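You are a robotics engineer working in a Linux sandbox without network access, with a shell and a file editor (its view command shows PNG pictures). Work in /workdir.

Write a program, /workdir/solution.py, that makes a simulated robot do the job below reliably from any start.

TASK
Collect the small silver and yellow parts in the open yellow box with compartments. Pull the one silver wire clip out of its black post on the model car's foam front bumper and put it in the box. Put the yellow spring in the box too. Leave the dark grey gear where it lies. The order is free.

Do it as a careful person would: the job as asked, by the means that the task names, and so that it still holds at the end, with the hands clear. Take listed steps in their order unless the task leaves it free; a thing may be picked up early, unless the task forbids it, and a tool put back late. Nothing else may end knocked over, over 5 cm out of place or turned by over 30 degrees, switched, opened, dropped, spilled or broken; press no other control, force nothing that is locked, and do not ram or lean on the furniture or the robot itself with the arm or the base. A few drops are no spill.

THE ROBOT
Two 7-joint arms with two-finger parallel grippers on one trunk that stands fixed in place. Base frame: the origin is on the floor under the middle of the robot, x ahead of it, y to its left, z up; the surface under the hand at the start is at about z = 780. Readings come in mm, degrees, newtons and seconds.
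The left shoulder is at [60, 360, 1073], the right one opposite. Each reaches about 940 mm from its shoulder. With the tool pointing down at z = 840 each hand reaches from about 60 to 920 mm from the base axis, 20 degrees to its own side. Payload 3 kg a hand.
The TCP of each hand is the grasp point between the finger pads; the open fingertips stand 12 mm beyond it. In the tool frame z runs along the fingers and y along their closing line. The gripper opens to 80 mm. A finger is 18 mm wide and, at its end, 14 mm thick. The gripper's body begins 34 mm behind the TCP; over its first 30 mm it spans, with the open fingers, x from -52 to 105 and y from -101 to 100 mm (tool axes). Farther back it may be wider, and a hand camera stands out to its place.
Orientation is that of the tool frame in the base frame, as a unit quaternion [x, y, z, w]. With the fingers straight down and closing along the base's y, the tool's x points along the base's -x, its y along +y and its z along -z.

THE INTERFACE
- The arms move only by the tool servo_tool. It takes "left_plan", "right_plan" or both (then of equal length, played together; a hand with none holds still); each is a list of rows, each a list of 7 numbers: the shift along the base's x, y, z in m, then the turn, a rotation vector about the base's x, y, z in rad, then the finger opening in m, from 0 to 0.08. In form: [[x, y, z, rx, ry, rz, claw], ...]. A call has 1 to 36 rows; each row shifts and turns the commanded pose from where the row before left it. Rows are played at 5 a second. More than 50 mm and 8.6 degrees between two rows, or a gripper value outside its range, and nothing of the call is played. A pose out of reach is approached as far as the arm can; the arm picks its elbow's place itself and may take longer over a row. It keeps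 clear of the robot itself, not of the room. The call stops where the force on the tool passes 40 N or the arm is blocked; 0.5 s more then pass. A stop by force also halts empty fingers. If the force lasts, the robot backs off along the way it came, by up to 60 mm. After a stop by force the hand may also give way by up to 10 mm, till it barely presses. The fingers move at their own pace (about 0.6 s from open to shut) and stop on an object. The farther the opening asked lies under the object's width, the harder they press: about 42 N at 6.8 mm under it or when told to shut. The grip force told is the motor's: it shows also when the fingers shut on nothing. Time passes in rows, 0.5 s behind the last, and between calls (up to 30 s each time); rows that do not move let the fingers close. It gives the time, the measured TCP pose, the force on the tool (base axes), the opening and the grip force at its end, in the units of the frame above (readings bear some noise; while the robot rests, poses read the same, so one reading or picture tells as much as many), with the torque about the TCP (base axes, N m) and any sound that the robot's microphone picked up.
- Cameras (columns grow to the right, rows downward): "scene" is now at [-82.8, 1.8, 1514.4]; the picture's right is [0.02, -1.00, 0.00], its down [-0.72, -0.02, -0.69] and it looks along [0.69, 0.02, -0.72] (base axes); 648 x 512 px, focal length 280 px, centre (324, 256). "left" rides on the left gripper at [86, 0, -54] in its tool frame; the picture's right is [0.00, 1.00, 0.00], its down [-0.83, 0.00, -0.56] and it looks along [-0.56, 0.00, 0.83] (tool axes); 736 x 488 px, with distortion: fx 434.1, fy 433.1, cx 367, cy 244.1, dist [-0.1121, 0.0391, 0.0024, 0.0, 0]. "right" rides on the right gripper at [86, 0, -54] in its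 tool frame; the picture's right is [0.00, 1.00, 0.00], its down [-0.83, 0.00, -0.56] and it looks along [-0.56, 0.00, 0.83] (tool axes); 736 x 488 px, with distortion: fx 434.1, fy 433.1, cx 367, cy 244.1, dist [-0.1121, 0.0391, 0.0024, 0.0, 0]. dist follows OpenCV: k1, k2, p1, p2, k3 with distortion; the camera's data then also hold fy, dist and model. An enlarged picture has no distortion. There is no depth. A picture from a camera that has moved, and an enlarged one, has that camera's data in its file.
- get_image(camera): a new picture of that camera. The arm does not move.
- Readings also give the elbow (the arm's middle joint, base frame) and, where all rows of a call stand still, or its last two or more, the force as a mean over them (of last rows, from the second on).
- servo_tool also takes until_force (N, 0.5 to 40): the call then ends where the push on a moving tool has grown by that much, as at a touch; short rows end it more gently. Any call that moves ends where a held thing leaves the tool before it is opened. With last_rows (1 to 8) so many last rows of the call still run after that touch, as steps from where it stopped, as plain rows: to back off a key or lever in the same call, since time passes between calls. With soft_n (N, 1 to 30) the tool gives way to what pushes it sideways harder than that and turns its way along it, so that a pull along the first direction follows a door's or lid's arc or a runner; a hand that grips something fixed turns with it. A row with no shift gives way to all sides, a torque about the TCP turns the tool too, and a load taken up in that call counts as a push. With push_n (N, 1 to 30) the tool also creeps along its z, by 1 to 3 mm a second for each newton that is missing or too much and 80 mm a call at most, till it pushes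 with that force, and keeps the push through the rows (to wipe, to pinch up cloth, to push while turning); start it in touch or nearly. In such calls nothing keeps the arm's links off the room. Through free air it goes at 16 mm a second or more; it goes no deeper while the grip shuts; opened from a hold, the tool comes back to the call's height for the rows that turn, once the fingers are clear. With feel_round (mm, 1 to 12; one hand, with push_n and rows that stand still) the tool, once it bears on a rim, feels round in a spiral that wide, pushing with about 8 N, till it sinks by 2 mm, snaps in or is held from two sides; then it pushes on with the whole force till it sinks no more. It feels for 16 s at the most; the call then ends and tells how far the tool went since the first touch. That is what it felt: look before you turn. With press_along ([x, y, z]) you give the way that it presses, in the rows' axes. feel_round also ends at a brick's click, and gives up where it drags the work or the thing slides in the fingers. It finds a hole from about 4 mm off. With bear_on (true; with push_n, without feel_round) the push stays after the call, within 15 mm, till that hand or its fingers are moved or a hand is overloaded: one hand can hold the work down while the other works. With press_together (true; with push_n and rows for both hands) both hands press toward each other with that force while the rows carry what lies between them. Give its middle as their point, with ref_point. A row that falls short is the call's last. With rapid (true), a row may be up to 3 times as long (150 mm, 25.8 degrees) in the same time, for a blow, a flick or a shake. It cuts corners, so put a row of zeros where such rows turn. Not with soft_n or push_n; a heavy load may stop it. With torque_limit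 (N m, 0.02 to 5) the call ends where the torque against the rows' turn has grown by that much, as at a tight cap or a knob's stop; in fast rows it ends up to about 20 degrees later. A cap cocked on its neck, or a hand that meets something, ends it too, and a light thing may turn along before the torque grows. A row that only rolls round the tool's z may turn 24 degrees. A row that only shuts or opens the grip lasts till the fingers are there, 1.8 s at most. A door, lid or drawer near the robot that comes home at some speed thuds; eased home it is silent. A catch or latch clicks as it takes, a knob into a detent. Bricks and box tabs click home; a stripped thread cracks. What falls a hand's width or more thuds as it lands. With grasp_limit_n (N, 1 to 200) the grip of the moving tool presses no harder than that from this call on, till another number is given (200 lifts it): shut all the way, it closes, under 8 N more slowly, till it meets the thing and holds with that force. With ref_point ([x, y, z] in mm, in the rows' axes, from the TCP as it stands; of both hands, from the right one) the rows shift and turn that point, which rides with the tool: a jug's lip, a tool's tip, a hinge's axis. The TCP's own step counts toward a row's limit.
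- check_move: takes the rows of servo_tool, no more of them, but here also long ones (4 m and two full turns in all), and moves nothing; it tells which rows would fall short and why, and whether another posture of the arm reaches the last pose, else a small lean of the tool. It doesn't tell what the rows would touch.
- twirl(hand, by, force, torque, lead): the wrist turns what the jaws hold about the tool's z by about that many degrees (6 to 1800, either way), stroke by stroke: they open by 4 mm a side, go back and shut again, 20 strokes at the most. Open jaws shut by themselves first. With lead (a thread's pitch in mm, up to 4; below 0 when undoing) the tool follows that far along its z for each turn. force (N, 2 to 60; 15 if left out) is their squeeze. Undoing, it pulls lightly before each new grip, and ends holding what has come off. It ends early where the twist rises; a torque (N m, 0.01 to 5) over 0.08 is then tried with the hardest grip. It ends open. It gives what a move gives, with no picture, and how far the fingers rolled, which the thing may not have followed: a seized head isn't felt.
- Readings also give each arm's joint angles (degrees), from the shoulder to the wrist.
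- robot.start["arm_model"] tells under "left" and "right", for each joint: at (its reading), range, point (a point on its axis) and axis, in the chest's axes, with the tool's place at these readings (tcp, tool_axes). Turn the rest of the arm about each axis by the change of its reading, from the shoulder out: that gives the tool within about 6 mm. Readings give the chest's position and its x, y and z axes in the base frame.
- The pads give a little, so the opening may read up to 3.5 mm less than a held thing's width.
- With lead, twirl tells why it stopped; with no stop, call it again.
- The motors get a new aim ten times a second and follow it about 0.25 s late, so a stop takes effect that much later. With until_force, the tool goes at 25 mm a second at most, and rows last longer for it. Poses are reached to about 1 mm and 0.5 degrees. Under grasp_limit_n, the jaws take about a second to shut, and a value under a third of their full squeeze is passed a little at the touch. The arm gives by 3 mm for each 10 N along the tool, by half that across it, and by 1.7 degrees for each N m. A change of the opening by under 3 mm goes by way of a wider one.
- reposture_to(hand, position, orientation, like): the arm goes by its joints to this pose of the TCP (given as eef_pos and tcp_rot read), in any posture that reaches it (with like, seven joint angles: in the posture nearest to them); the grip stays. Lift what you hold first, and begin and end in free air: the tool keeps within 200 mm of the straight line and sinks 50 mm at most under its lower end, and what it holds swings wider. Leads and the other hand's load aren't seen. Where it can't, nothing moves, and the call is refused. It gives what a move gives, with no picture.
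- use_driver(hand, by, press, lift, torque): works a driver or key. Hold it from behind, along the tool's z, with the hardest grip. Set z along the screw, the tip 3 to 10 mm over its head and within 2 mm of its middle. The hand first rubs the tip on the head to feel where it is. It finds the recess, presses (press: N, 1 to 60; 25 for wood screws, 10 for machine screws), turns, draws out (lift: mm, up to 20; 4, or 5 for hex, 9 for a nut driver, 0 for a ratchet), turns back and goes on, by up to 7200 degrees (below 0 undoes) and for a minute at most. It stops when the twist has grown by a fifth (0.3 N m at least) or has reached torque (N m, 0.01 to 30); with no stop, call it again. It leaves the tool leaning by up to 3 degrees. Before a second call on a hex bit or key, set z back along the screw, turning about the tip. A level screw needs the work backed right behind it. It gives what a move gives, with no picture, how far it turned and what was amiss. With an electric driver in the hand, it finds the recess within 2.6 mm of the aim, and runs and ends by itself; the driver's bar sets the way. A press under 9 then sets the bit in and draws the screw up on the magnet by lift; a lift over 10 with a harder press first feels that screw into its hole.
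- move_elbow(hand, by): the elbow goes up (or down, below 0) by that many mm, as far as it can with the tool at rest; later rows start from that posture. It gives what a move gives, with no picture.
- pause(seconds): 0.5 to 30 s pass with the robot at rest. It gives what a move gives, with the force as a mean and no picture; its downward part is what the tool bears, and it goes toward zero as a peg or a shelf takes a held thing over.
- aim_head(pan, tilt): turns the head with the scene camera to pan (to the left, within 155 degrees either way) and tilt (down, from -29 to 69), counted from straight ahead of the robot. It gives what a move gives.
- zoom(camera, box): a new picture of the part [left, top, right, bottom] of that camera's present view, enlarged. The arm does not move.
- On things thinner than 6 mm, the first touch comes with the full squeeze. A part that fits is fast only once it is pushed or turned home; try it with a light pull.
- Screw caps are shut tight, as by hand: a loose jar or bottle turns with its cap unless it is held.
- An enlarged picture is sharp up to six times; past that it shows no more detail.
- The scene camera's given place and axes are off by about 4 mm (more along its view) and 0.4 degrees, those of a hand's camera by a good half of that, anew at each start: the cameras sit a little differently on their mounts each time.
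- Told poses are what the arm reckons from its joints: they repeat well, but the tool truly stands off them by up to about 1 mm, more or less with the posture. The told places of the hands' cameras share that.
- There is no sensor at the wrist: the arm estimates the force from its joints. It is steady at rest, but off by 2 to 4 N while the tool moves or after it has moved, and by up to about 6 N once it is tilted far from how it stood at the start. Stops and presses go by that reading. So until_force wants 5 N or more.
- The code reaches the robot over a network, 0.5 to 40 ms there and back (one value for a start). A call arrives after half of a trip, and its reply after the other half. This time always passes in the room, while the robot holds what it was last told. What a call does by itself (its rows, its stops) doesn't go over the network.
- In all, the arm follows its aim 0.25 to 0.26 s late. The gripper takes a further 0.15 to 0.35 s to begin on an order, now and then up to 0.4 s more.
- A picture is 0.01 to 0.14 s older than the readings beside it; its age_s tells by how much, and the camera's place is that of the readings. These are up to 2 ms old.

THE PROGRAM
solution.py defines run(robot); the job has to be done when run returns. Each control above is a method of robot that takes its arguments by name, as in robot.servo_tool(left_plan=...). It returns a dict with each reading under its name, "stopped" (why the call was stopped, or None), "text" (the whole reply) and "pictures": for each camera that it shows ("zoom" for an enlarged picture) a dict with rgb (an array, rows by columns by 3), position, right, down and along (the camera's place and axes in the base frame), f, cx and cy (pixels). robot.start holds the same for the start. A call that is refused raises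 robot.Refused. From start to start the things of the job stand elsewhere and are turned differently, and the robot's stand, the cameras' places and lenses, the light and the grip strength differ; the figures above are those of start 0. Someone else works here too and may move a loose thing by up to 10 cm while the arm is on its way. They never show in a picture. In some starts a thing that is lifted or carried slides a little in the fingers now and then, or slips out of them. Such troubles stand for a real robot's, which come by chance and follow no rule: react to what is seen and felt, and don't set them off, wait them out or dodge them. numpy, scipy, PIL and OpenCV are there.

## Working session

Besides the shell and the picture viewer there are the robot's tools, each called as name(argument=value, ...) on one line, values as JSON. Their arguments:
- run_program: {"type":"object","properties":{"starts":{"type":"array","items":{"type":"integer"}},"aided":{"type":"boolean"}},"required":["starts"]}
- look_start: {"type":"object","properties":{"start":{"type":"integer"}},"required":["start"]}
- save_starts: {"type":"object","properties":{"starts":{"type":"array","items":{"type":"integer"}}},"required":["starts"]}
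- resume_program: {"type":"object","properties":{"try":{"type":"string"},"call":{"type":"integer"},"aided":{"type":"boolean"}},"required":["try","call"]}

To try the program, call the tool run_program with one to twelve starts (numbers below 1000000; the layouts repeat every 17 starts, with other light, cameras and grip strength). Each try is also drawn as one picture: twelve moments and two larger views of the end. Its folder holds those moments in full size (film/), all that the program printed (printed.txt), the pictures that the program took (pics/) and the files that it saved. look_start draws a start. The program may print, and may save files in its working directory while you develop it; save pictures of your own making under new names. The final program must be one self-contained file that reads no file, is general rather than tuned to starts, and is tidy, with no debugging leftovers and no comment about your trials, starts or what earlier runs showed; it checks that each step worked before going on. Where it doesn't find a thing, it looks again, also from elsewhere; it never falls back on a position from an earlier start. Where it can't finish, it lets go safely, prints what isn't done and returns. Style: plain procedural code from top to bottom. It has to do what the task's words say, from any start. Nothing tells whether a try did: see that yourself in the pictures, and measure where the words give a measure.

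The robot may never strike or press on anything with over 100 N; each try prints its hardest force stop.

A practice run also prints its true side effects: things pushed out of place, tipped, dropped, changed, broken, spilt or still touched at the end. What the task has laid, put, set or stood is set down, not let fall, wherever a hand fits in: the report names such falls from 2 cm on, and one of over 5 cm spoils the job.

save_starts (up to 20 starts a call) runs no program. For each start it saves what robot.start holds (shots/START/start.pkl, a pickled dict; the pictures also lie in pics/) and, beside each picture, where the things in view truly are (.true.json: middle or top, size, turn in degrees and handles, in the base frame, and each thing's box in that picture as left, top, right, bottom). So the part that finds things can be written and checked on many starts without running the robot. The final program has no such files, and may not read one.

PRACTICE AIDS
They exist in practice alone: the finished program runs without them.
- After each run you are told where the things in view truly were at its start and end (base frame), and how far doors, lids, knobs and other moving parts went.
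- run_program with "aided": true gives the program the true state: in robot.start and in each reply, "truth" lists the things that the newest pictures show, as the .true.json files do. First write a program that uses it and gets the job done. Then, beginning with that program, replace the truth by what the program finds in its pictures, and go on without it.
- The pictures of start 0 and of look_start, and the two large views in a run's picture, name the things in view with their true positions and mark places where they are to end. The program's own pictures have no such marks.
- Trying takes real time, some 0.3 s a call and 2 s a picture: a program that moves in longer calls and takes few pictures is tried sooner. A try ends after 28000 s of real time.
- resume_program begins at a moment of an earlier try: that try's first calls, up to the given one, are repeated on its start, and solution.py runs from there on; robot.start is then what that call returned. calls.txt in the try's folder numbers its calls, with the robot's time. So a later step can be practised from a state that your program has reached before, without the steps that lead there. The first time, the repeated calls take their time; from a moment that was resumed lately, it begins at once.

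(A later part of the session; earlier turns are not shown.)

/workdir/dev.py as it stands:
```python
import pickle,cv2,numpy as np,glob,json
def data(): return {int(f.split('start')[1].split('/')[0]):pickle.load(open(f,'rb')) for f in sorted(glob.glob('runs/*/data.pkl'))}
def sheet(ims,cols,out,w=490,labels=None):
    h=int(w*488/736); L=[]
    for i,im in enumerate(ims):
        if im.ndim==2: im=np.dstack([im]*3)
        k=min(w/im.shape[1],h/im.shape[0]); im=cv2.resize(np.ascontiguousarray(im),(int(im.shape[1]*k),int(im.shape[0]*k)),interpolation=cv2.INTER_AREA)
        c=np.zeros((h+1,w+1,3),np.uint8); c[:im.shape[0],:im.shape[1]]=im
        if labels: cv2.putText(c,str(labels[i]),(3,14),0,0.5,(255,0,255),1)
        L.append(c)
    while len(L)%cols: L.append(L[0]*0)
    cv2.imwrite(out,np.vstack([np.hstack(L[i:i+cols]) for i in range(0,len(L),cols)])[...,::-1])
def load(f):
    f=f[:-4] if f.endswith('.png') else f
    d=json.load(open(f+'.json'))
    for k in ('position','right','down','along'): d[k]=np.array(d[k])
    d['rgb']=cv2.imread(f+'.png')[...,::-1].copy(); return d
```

run_program(starts=[0,2,3], aided=true)

```text
start 0: the program ran to its end; ended at 118 s after 82 calls; force stops 0; side effects: none; picture: runs/008_start0/film.png
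truly, at the start (base frame, mm): front left body pad middle [740.0, 187.0, 922.0], turned to -0.0 degrees (shut -12.0, open 12.0); body clip middle [736.0, 187.0, 912.0], turned -90.0 degrees; parts tray middle [382.0, 7.0, 795.0], turned -89.0 degrees; shock spring middle [470.0, -110.0, 802.0], turned -90.0 degrees; rear left body pad middle [700.0, -284.0, 955.0], turned to -0.0 degrees (shut -12.0, open 12.0); rear left wheel nut middle [650.0, -226.0, 880.0], turned -90.0 degrees; rear left wheel hub middle [662.0, -226.0, 880.0], turned to 0.0 degrees (shut 0.0, open 360.0); rear left wheel middle [672.0, -226.0, 880.0], turned -90.0 degrees; rear left tyre warmer middle [671.0, -226.0, 879.0], turned -90.0 degrees; black battery plug middle [738.0, -54.0, 888.0], turned -90.0 degrees; black battery lead middle [786.0, -31.0, 923.0]; left battery strap middle [753.0, -115.0, 881.0], turned to -0.0 degrees (shut 0.0, open 100.0); motor fan rotor middle [729.0, 0.0, 876.0], turned to 0.0 degrees (shut 0.0, open 360.0); dusting brush middle [680.0, 390.0, 791.0], turned -4.0 degrees; battery pack middle [753.0, -120.0, 867.0], turned -90.0 degrees; front left wheel nut middle [650.0, 104.0, 880.0], turned -90.0 degrees
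truly, at the end (base frame, mm): front left body pad middle [740.0, 187.0, 922.0], turned to 1.7 degrees (shut -12.0, open 12.0); body clip middle [354.0, -35.0, 785.0], turned -88.0 degrees; parts tray middle [382.0, 7.0, 795.0], turned -89.0 degrees; shock spring middle [407.0, 7.0, 806.0], turned -29.0 degrees; hex driver middle [647.0, -534.0, 792.0], turned 4.0 degrees; hex driver middle [650.0, -502.0, 792.0], turned 1.0 degrees; wheel wrench middle [610.0, -610.0, 793.0], turned -6.0 degrees; hex driver middle [653.0, -470.0, 792.0], turned -2.0 degrees; sponge middle [660.0, 510.0, 796.0]; microfibre cloth middle [411.0, 829.0, 783.0], its own corners [[234.0, 987.0, 783.0], [255.0, 664.0, 784.0], [578.0, 678.0, 783.0], [557.0, 1000.0, 785.0]], 100% lying open; pliers middle [661.0, -678.0, 788.0], turned 5.0 degrees; rear left body pad middle [700.0, -284.0, 955.0], turned to -0.0 degrees (shut -12.0, open 12.0)
truly, parts that move: front left body pad turns from -12 (shut) to 12 (open) degrees: -0 at the start, -0 to 1.8 on the way, 1.7 at the end; rear left body pad turns from -12 (shut) to 12 (open) degrees: -0 at the start, -0 to -0 on the way, -0 at the end; rear left wheel hub turns from 0 (shut) to 360 (open) degrees: 0 at the start, 0 to 0 on the way, 0 at the end; left battery strap turns from 0 (shut) to 100 (open) degrees: -0 at the start, -0 to -0 on the way, -0 at the end; motor fan rotor turns from 0 (shut) to 360 (open) degrees: 0 at the start, 0 to 0 on the way, -0 at the end; front left wheel hub turns from 0 (shut) to 360 (open) degrees: -0 at the start, -0 to -0 on the way, -0 at the end; front left steering knuckle turns from -18 (shut) to 18 (open) degrees: 0 at the start, 0 to 0 on the way, 0 at the end; middle body pad turns from -4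 (shut) to 44 (open) degrees: -0 at the start, -0 to -0 on the way, -0 at the end
clip True
The right hand was stopped: stopped in row 9 (right hand): the force on the tool changed by as much as was asked; the commanded pose now lies on the row's line, as far along as the tool got
spring True

start 2: the program ran to its end; ended at 110 s after 75 calls; force stops 0; side effects: none; picture: runs/008_start2/film.png
truly, at the start (base frame, mm): front left body pad middle [790.0, 137.0, 922.0], turned to -0.0 degrees (shut -12.0, open 12.0); body clip middle [786.0, 137.0, 912.0], turned -90.0 degrees; parts tray middle [407.0, 228.0, 795.0], turned -42.0 degrees; shock spring middle [520.0, -160.0, 802.0], turned -90.0 degrees; rear left body pad middle [750.0, -334.0, 955.0], turned to -0.0 degrees (shut -12.0, open 12.0); rear left wheel nut middle [700.0, -276.0, 880.0], turned -90.0 degrees; rear left wheel hub middle [711.0, -276.0, 880.0], turned to 0.0 degrees (shut 0.0, open 360.0); rear left wheel middle [722.0, -276.0, 880.0], turned -90.0 degrees; black battery plug middle [788.0, -104.0, 888.0], turned -90.0 degrees; rear left tyre warmer middle [721.0, -276.0, 879.0], turned -90.0 degrees; black battery lead middle [836.0, -81.0, 923.0]; left battery strap middle [803.0, -165.0, 881.0], turned to -0.0 degrees (shut 0.0, open 100.0); battery pack middle [803.0, -170.0, 867.0], turned -90.0 degrees; motor fan rotor middle [779.0, -50.0, 876.0], turned to 0.0 degrees (shut 0.0, open 360.0); red battery lead middle [875.0, -93.0, 911.0]; front left wheel nut middle [700.0, 54.0, 880.0], turned -90.0 degrees
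truly, at the end (base frame, mm): front left body pad middle [790.0, 137.0, 922.0], turned to -1.2 degrees (shut -12.0, open 12.0); body clip middle [415.0, 171.0, 785.0], turned 139.0 degrees; parts tray middle [407.0, 228.0, 795.0], turned -42.0 degrees; shock spring middle [423.0, 248.0, 806.0], turned -72.0 degrees; microfibre cloth middle [461.0, 779.0, 783.0], its own corners [[284.0, 937.0, 783.0], [305.0, 614.0, 784.0], [628.0, 628.0, 783.0], [607.0, 950.0, 785.0]], 100% lying open; socket screw middle [385.0, 292.0, 786.0], turned 69.0 degrees; hex driver middle [697.0, -584.0, 792.0], turned 4.0 degrees; hex driver middle [700.0, -552.0, 792.0], turned 1.0 degrees; hex driver middle [703.0, -520.0, 792.0], turned -2.0 degrees; socket screw middle [438.0, 272.0, 786.0], turned 140.0 degrees; wheel wrench middle [660.0, -660.0, 793.0], turned -6.0 degrees; pinion gear middle [460.0, -260.0, 787.0], turned -90.0 degrees; socket screw middle [367.0, 224.0, 786.0], turned 24.0 degrees; sponge middle [710.0, 460.0, 796.0]
truly, parts that move: front left body pad turns from -12 (shut) to 12 (open) degrees: -0 at the start, -1.2 to -0 on the way, -1.2 at the end; rear left body pad turns from -12 (shut) to 12 (open) degrees: -0 at the start, -0 to -0 on the way, -0 at the end; rear left wheel hub turns from 0 (shut) to 360 (open) degrees: 0 at the start, 0 to 0 on the way, 0 at the end; left battery strap turns from 0 (shut) to 100 (open) degrees: -0 at the start, -0 to -0 on the way, -0 at the end; motor fan rotor turns from 0 (shut) to 360 (open) degrees: 0 at the start, 0 to 0 on the way, 0 at the end; front left wheel hub turns from 0 (shut) to 360 (open) degrees: -0 at the start, -0 to -0 on the way, -0 at the end; front left steering knuckle turns from -18 (shut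) to 18 (open) degrees: 0 at the start, 0 to 0 on the way, 0 at the end; middle body pad turns from -4 (shut) to 44 (open) degrees: -0 at the start, -0 to -0 on the way, -0 at the end
clip True
The right hand was stopped: stopped in row 9 (right hand): the force on the tool changed by as much as was asked; the commanded pose now lies on the row's line, as far along as the tool got
spring True

start 3: the program ran to its end; ended at 112 s after 74 calls; force stops 0; side effects: none; picture: runs/008_start3/film.png
truly, at the start (base frame, mm): front left body pad middle [840.0, 137.0, 922.0], turned to -0.0 degrees (shut -12.0, open 12.0); body clip middle [836.0, 137.0, 912.0], turned -90.0 degrees; parts tray middle [416.0, -99.0, 795.0], turned -144.0 degrees; shock spring middle [570.0, -160.0, 802.0], turned -90.0 degrees; rear left body pad middle [800.0, -334.0, 955.0], turned to -0.0 degrees (shut -12.0, open 12.0); rear left wheel nut middle [750.0, -276.0, 880.0], turned -90.0 degrees; rear left wheel hub middle [762.0, -276.0, 880.0], turned to 0.0 degrees (shut 0.0, open 360.0); rear left wheel middle [772.0, -276.0, 880.0], turned -90.0 degrees; rear left tyre warmer middle [772.0, -276.0, 879.0], turned -90.0 degrees; pinion gear middle [510.0, -260.0, 787.0], turned -90.0 degrees; front left wheel nut middle [750.0, 54.0, 880.0], turned -90.0 degrees; front left wheel hub middle [762.0, 54.0, 880.0], turned to -0.0 degrees (shut 0.0, open 360.0); front left wheel middle [772.0, 54.0, 880.0], turned -90.0 degrees; front left tyre warmer middle [772.0, 54.0, 879.0], turned -90.0 degrees; dry grass stalk middle [697.0, -347.0, 784.0], turned -112.0 degrees; front left steering knuckle middle [782.0, 54.0, 882.0], turned to 0.0 degrees (shut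 -18.0, open 18.0)
truly, at the end (base frame, mm): front left body pad middle [840.0, 137.0, 922.0], turned to 1.0 degrees (shut -12.0, open 12.0); body clip middle [432.0, -122.0, 785.0], turned 126.0 degrees; parts tray middle [416.0, -99.0, 795.0], turned -144.0 degrees; shock spring middle [356.0, -101.0, 806.0], turned -84.0 degrees; microfibre cloth middle [511.0, 779.0, 783.0], its own corners [[334.0, 937.0, 783.0], [355.0, 614.0, 784.0], [677.0, 628.0, 783.0], [657.0, 950.0, 785.0]], 100% lying open; hex driver middle [747.0, -584.0, 792.0], turned 4.0 degrees; hex driver middle [750.0, -552.0, 792.0], turned 1.0 degrees; pinion gear middle [510.0, -260.0, 787.0], turned -90.0 degrees; hex driver middle [753.0, -520.0, 792.0], turned -2.0 degrees
truly, parts that move: front left body pad turns from -12 (shut) to 12 (open) degrees: -0 at the start, -0 to 1 on the way, 1 at the end; rear left body pad turns from -12 (shut) to 12 (open) degrees: -0 at the start, -0 to -0 on the way, -0 at the end; rear left wheel hub turns from 0 (shut) to 360 (open) degrees: 0 at the start, 0 to 0 on the way, 0 at the end; front left wheel hub turns from 0 (shut) to 360 (open) degrees: -0 at the start, -0 to -0 on the way, -0 at the end; front left steering knuckle turns from -18 (shut) to 18 (open) degrees: 0 at the start, 0 to 0 on the way, 0 at the end; left battery strap turns from 0 (shut) to 100 (open) degrees: -0 at the start, -0 to -0 on the way, -0 at the end; motor fan rotor turns from 0 (shut) to 360 (open) degrees: 0 at the start, 0 to 0 on the way, 0 at the end; middle body pad turns from -4 (shut) to 44 (open) degrees: -0 at the start, -0 to -0 on the way, -0 at the end
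clip True
The right hand was stopped: stopped in row 9 (right hand): the force on the tool changed by as much as was asked; the commanded pose now lies on the row's line, as far along as the tool got
spring True
```

View /workdir/runs/008_start0/film.png

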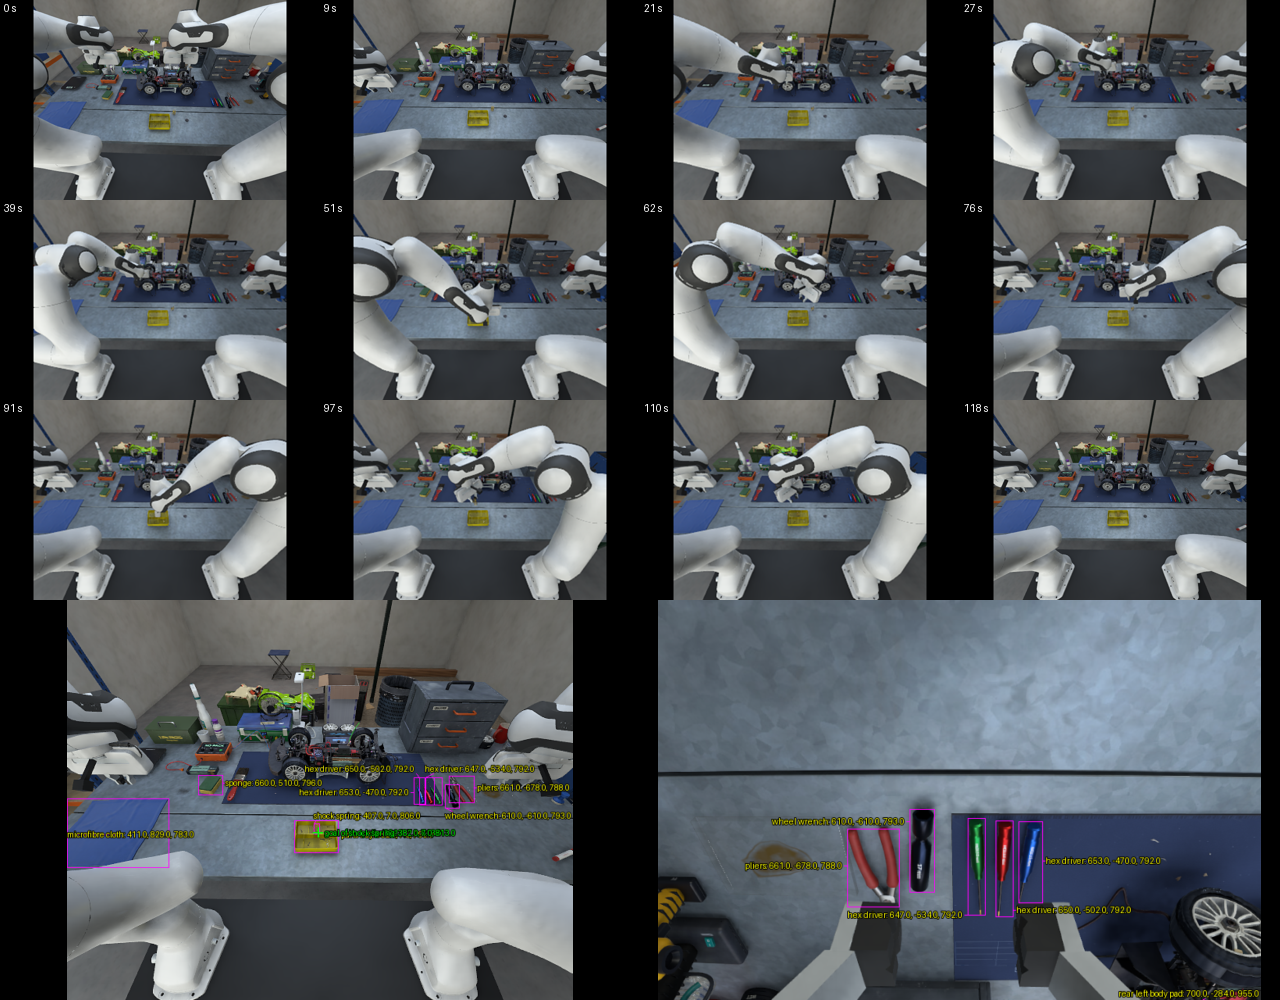

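```bash
cd /workdir && cut -c1-330 runs/008_start0/log.txt
```

```text
#1 t3.3 l n10 [380.2, 560.4, 1079.6] F [0.0, -1.6, 0.5] w 80.0 0.0 q7 -25.6   
#2 t7.9 r n17 [380.5, -560.1, 1079.8] F [0.8, -0.3, 0.5] w 80.0 0.1 q7 -17.5   
  look scene 5
  fit_wheel -> [645.  110.2 880. ] 0.1s
  fit_wheel -> [ 639.8 -216.   880. ] 0.1s
  find_car -> {'hub': array([645. , 110.2, 880. ]), 'yaw': np.float64(-0.9219214776388204)} 4.3s
  look scene 6
  find_box -> [377.6  15.9 270.6] 0.3s
#8 t15.0 l n20 [405.1, -13.9, 983.8] F [0.1, 0.4, 0.0] w 80.0 0.1 q7 5.6   {'pinion gear': ([410.0, -210.0, 787.0], -90.0, 0, [780.0, 795.0])}
  look left 10
  find_box -> [381.3   6.9 271.2] 0.2s
  look_into_box -> pic 14.7s
#11 t17.7 l n1 [404.7, -13.7, 1000.2] F [1.9, -0.4, -1.2] w 80.0 0.1 q7 5.1   
#12 t20.8 l n13 [527.2, 142.7, 1024.3] F [0.0, -1.5, 0.2] w 80.0 0.1 q7 28.2   
  look left 14
  fit_wheel -> [649.8 104.5 880. ] 0.1s
#15 t24.1 l n5 [527.1, 142.4, 1024.5] F [-0.1, -0.9, -0.1] w 24.5 0.1 q7 28.2   
#16 t25.8 l n6 [699.7, 126.7, 992.8] F [-0.8, -0.1, 0.6] w 24.5 0.0 q7 29.0   {'model race car': ([796.0, -47.0, 949.0], -90.0, 0, [853.0, 1046.0])}
  look left 18
#19 t28.4 l n5 [700.8, 246.9, 993.3] F [-0.4, -2.4, -0.1] w 24.5 0.0 q7 15.2   
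  look left 21
#22 t30.6 l n3 [710.0, 186.7, 953.3] F [-0.2, 0.2, -0.1] w 24.5 0.1 q7 24.5   
  look left 24
  fit_loop -> [726.  187.3 912.6] 0.7s
#25 t32.9 l n1 [712.7, 187.4, 949.6] F [-0.4, -1.4, 0.2] w 24.5 0.1 q7 24.5   
#26 t34.9 l n7 [719.9, 187.6, 917.6] F [0.3, -0.5, -0.5] w 24.5 0.1 q7 24.9   
#27 t37.6 l n5 [719.7, 187.3, 917.6] F [0.4, -0.2, -0.3] w 8.6 22.5 q7 24.9   {'body clip': ([736.0, 187.0, 912.0], -90.0, 90, [908.0, 916.0])}
#28 t39.2 l n5 [712.1, 187.7, 918.4] F [0.7, -0.4, -0.3] w 8.6 22.2 q7 25.1  ['heard: pop'] {'body clip': ([728.0, 187.0, 913.0], -91.0, 89, [909.0, 917.0])}
#29 t40.7 l n5 [703.1, 187.6, 918.2] F [1.0, 0.3, 0.0] w 8.6 21.9 q7 25.5   {'body clip': ([719.0, 187.0, 912.0], -91.0, 89, [908.0, 916.0])}
#30 t42.2 l n5 [694.6, 187.5, 917.9] F [1.8, -0.2, -0.7] w 8.6 21.7 q7 25.8   {'body clip': ([711.0, 187.0, 912.0], -91.0, 89, [908.0, 916.0])}
#31 t43.7 l n5 [686.1, 187.4, 917.8] F [1.1, -2.1, -0.6] w 8.6 21.9 q7 26.1   {'body clip': ([702.0, 187.0, 912.0], -91.0, 89, [908.0, 916.0])}
#32 t45.1 l n4 [670.9, 199.6, 932.5] F [0.5, -2.0, -0.6] w 8.6 22.4 q7 24.4   {'body clip': ([687.0, 199.0, 927.0], -91.0, 89, [923.0, 931.0])}
#33 t47.2 l n8 [506.6, 202.5, 933.1] F [2.0, -1.4, -1.0] w 8.6 22.3 q7 25.2   {'body clip': ([523.0, 202.0, 927.0], -91.0, 89, [923.0, 931.0])}
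  pull_clip -> True 32.2s
  plan_spot -> (array([339.2, -37. , 797. ]), np.float64(1.21035751999068)) 0.9s
#35 t50.0 l n10 [338.1, -36.8, 879.8] F [1.3, 0.0, -0.2] w 8.6 21.8 q7 64.1   {'body clip': ([353.0, -36.0, 871.0], -88.0, 77, [864.0, 878.0])}
  look left 37
  find_box -> [380.7   7.  271.3] 0.2s
#38 t52.5 l n4 [338.5, -37.6, 828.8] F [0.3, -1.3, 1.5] w 8.6 22.0 q7 70.7   {'body clip': ([353.0, -37.0, 820.0], -88.0, 77, [813.0, 827.0])}
#39 t54.6 l n8 [338.4, -36.9, 797.1] F [-0.4, 0.4, 1.3] w 8.6 22.4 q7 75.7   {'body clip': ([353.0, -37.0, 788.0], -88.0, 77, [781.0, 795.0])}
#40 t56.5 l n5 [338.2, -36.1, 797.1] F [-0.6, 0.1, 0.8] w 14.6 0.2 q7 75.6   {'body clip': ([354.0, -35.0, 785.0], -88.0, 81, [777.0, 792.0])}
#41 t58.8 l n9 [338.8, -36.7, 879.3] F [-0.6, -0.1, -1.7] w 14.6 0.1 q7 64.6   
  put_in_box -> [338.7 -37.  797. ] 23.2s
#43 t61.8 l n12 [408.8, -22.5, 984.2] F [-0.9, -0.8, -0.8] w 14.6 0.1 q7 8.9   
  look left 45
  find_box -> [381.1   7.  271.2] 0.2s
  look_into_box -> pic 8.5s
#46 t64.4 l n1 [408.2, -22.7, 1000.3] F [-0.3, -0.7, -0.5] w 14.6 0.1 q7 8.0   
#47 t68.9 l n20 [379.7, 559.6, 1079.8] F [0.3, -1.5, -0.8] w 14.6 0.0 q7 -30.0   
  look scene 48
  find_box -> [377.6  16.  270.6] 0.2s
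  springs_on_bench -> [(np.float64(0.8416666666666667), array([ 464.9, -100.5])), (np.float64(0.49166666666666664), array([1055.3,  263. ,   -0.2])), (np.float64(0.44166666666666665), array([754.4, 542. ,  46.5]))] 0.6s
  look scene 49
  springs_on_bench -> [(np.float64(1.0), array([ 463.3, -101. ]))] 1.0s
#50 t72.1 r n5 [380.3, -560.2, 1080.1] F [1.4, -2.1, -0.4] w 40.0 0.1 q7 -17.5   
#51 t76.0 r n17 [463.4, -101.1, 930.6] F [1.1, -2.8, 0.0] w 40.0 0.1 q7 30.1   
  look right 53
  springs_on_bench -> [(np.float64(0.9666666666666667), array([ 469.9, -109.4]))] 0.2s
#54 t79.0 r n6 [469.8, -109.7, 880.0] F [1.8, -2.2, 0.9] w 40.0 0.2 q7 1.2   
#55 t79.7 r n1 [469.8, -109.1, 855.5] F [1.1, -2.2, 1.0] w 40.0 0.0 q7 2.2   
  look right 57
  springs_on_bench -> [(np.float64(1.0), array([ 470.3, -109.7]))] 0.5s
#58 t82.9 r n7 [470.2, -109.7, 823.6] F [-0.3, -1.2, 1.0] w 40.0 0.2 q7 3.2   
#59 t86.3 r n5 [470.4, -109.7, 823.5] F [-0.6, -1.6, 0.6] w 20.3 12.2 q7 3.2   {'shock spring': ([470.0, -110.0, 803.0], -89.0, 0, [780.0, 825.0])}
#60 t87.8 r n5 [470.2, -109.8, 879.5] F [1.6, -1.9, -1.2] w 20.3 12.4 q7 1.4   {'shock spring': ([470.0, -110.0, 859.0], -89.0, 0, [836.0, 881.0])}
  pick_spring -> [ 470.3 -109.7] 28.4s
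  plan_spot -> (array([407. ,   8.1, 826. ]), np.float64(91.24979155295233)) 0.6s
#62 t90.8 r n12 [407.3, 8.4, 880.1] F [0.6, -2.7, 0.3] w 20.3 12.9 q7 -38.2   {'shock spring': ([407.0, 8.0, 859.0], -29.0, 1, [837.0, 882.0])}
  look right 64
  find_box -> None 0.1s
#66 t94.7 r n11 [407.7, 36.6, 984.6] F [-0.6, -3.0, -1.2] w 20.3 11.9 q7 3.4   {'shock spring': ([401.0, 29.0, 965.0], -68.0, 28, [938.0, 991.0])}
  look right 68
  find_box -> [381.3   7.1 271.1] 0.1s
  look_into_box -> pic 11.0s
  plan_spot -> (array([405.8,   8. , 826. ]), np.float64(91.05796975787234)) 1.6s
#70 t99.4 r n11 [405.3, 7.6, 879.3] F [0.0, -0.4, 0.8] w 20.3 12.1 q7 -38.0   {'shock spring': ([405.0, 7.0, 857.0], -29.0, 0, [835.0, 880.0])}
  look right 72
  find_box -> [382.3   6.  271.1] 0.2s
#73 t101.5 r n2 [407.0, 7.1, 858.0] F [0.8, -1.1, 0.3] w 20.3 12.6 q7 -38.2   {'shock spring': ([407.0, 7.0, 836.0], -29.0, 1, [813.0, 859.0])}
#74 t103.9 r n9 [407.2, 7.2, 828.3] F [0.0, 0.5, 1.8] w 20.3 12.6 q7 -36.5 stopped in row 9 (right hand): the force on the tool changed by as much as was asked; the commanded pose now lies on the row's line, as far along as the tool got  {'shock spring': ([407.0, 7.0, 807.0], -29.0, 0, [784.0, 829.0])}
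#75 t105.8 r n5 [407.2, 7.2, 828.3] F [0.1, 0.4, 1.1] w 34.2 0.0 q7 -36.5   {'shock spring': ([407.0, 7.0, 806.0], -29.0, 0, [784.0, 829.0])}
#76 t107.5 r n6 [407.2, 7.3, 880.5] F [0.4, -1.2, -0.6] w 34.2 0.0 q7 -39.8   
  put_in_box -> [406.8   7.  826. ] 49.6s
#78 t110.3 r n11 [408.6, 35.3, 983.4] F [0.3, -1.2, -0.4] w 34.2 0.0 q7 3.1   
  look right 80
  find_box -> [381.6   7.2 271. ] 0.3s
  look_into_box -> pic 8.0s
#81 t112.9 r n1 [408.6, 35.6, 999.4] F [-0.1, -1.2, -1.5] w 34.2 0.1 q7 3.3   
#82 t117.6 r n21 [380.3, -560.1, 1080.5] F [1.6, 0.2, -0.7] w 34.2 0.0 q7 -18.5   
END {'front left body pad': ([740.0, 187.0, 922.0], None, None, None), 'body clip': ([354.0, -35.0, 785.0], -88.0, 81, [777.0, 792.0]), 'parts tray': ([382.0, 7.0, 795.0], -89.0, 0, [780.0, 811.0]), 'shock spring': ([407.0, 7.0, 806.0], -29.0, 0, [784.0, 829.0]), 'pinion gear': ([410.0, -210.0, 787.0], -90.0, 0, [780.0, 795.0]),
```

```bash
cd /workdir && cat >> dev.py <<'E'
def looks(run):
    out={}
    for f in sorted(glob.glob(run+'/look*.pkl')):
        q=pickle.load(open(f,'rb')); q['rgb']=cv2.imdecode(q['rgb'],1)[...,::-1].copy(); out[int(f[-7:-4])]=q
    return out
E
cat > lk.py <<'E'
import sys,dev
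L=dev.looks(sys.argv[1]); ks=[int(a) for a in sys.argv[4:]] or list(L)
dev.sheet([L[k]['rgb'] for k in ks],int(sys.argv[2]),'v/a.png',int(sys.argv[3]),[f"{k} {L[k]['name']}" for k in ks])
E
python3 lk.py runs/008_start0 4 380 10 14 18 21 24 37 45 53 57 64 72 80
```

```text
(no output)
```

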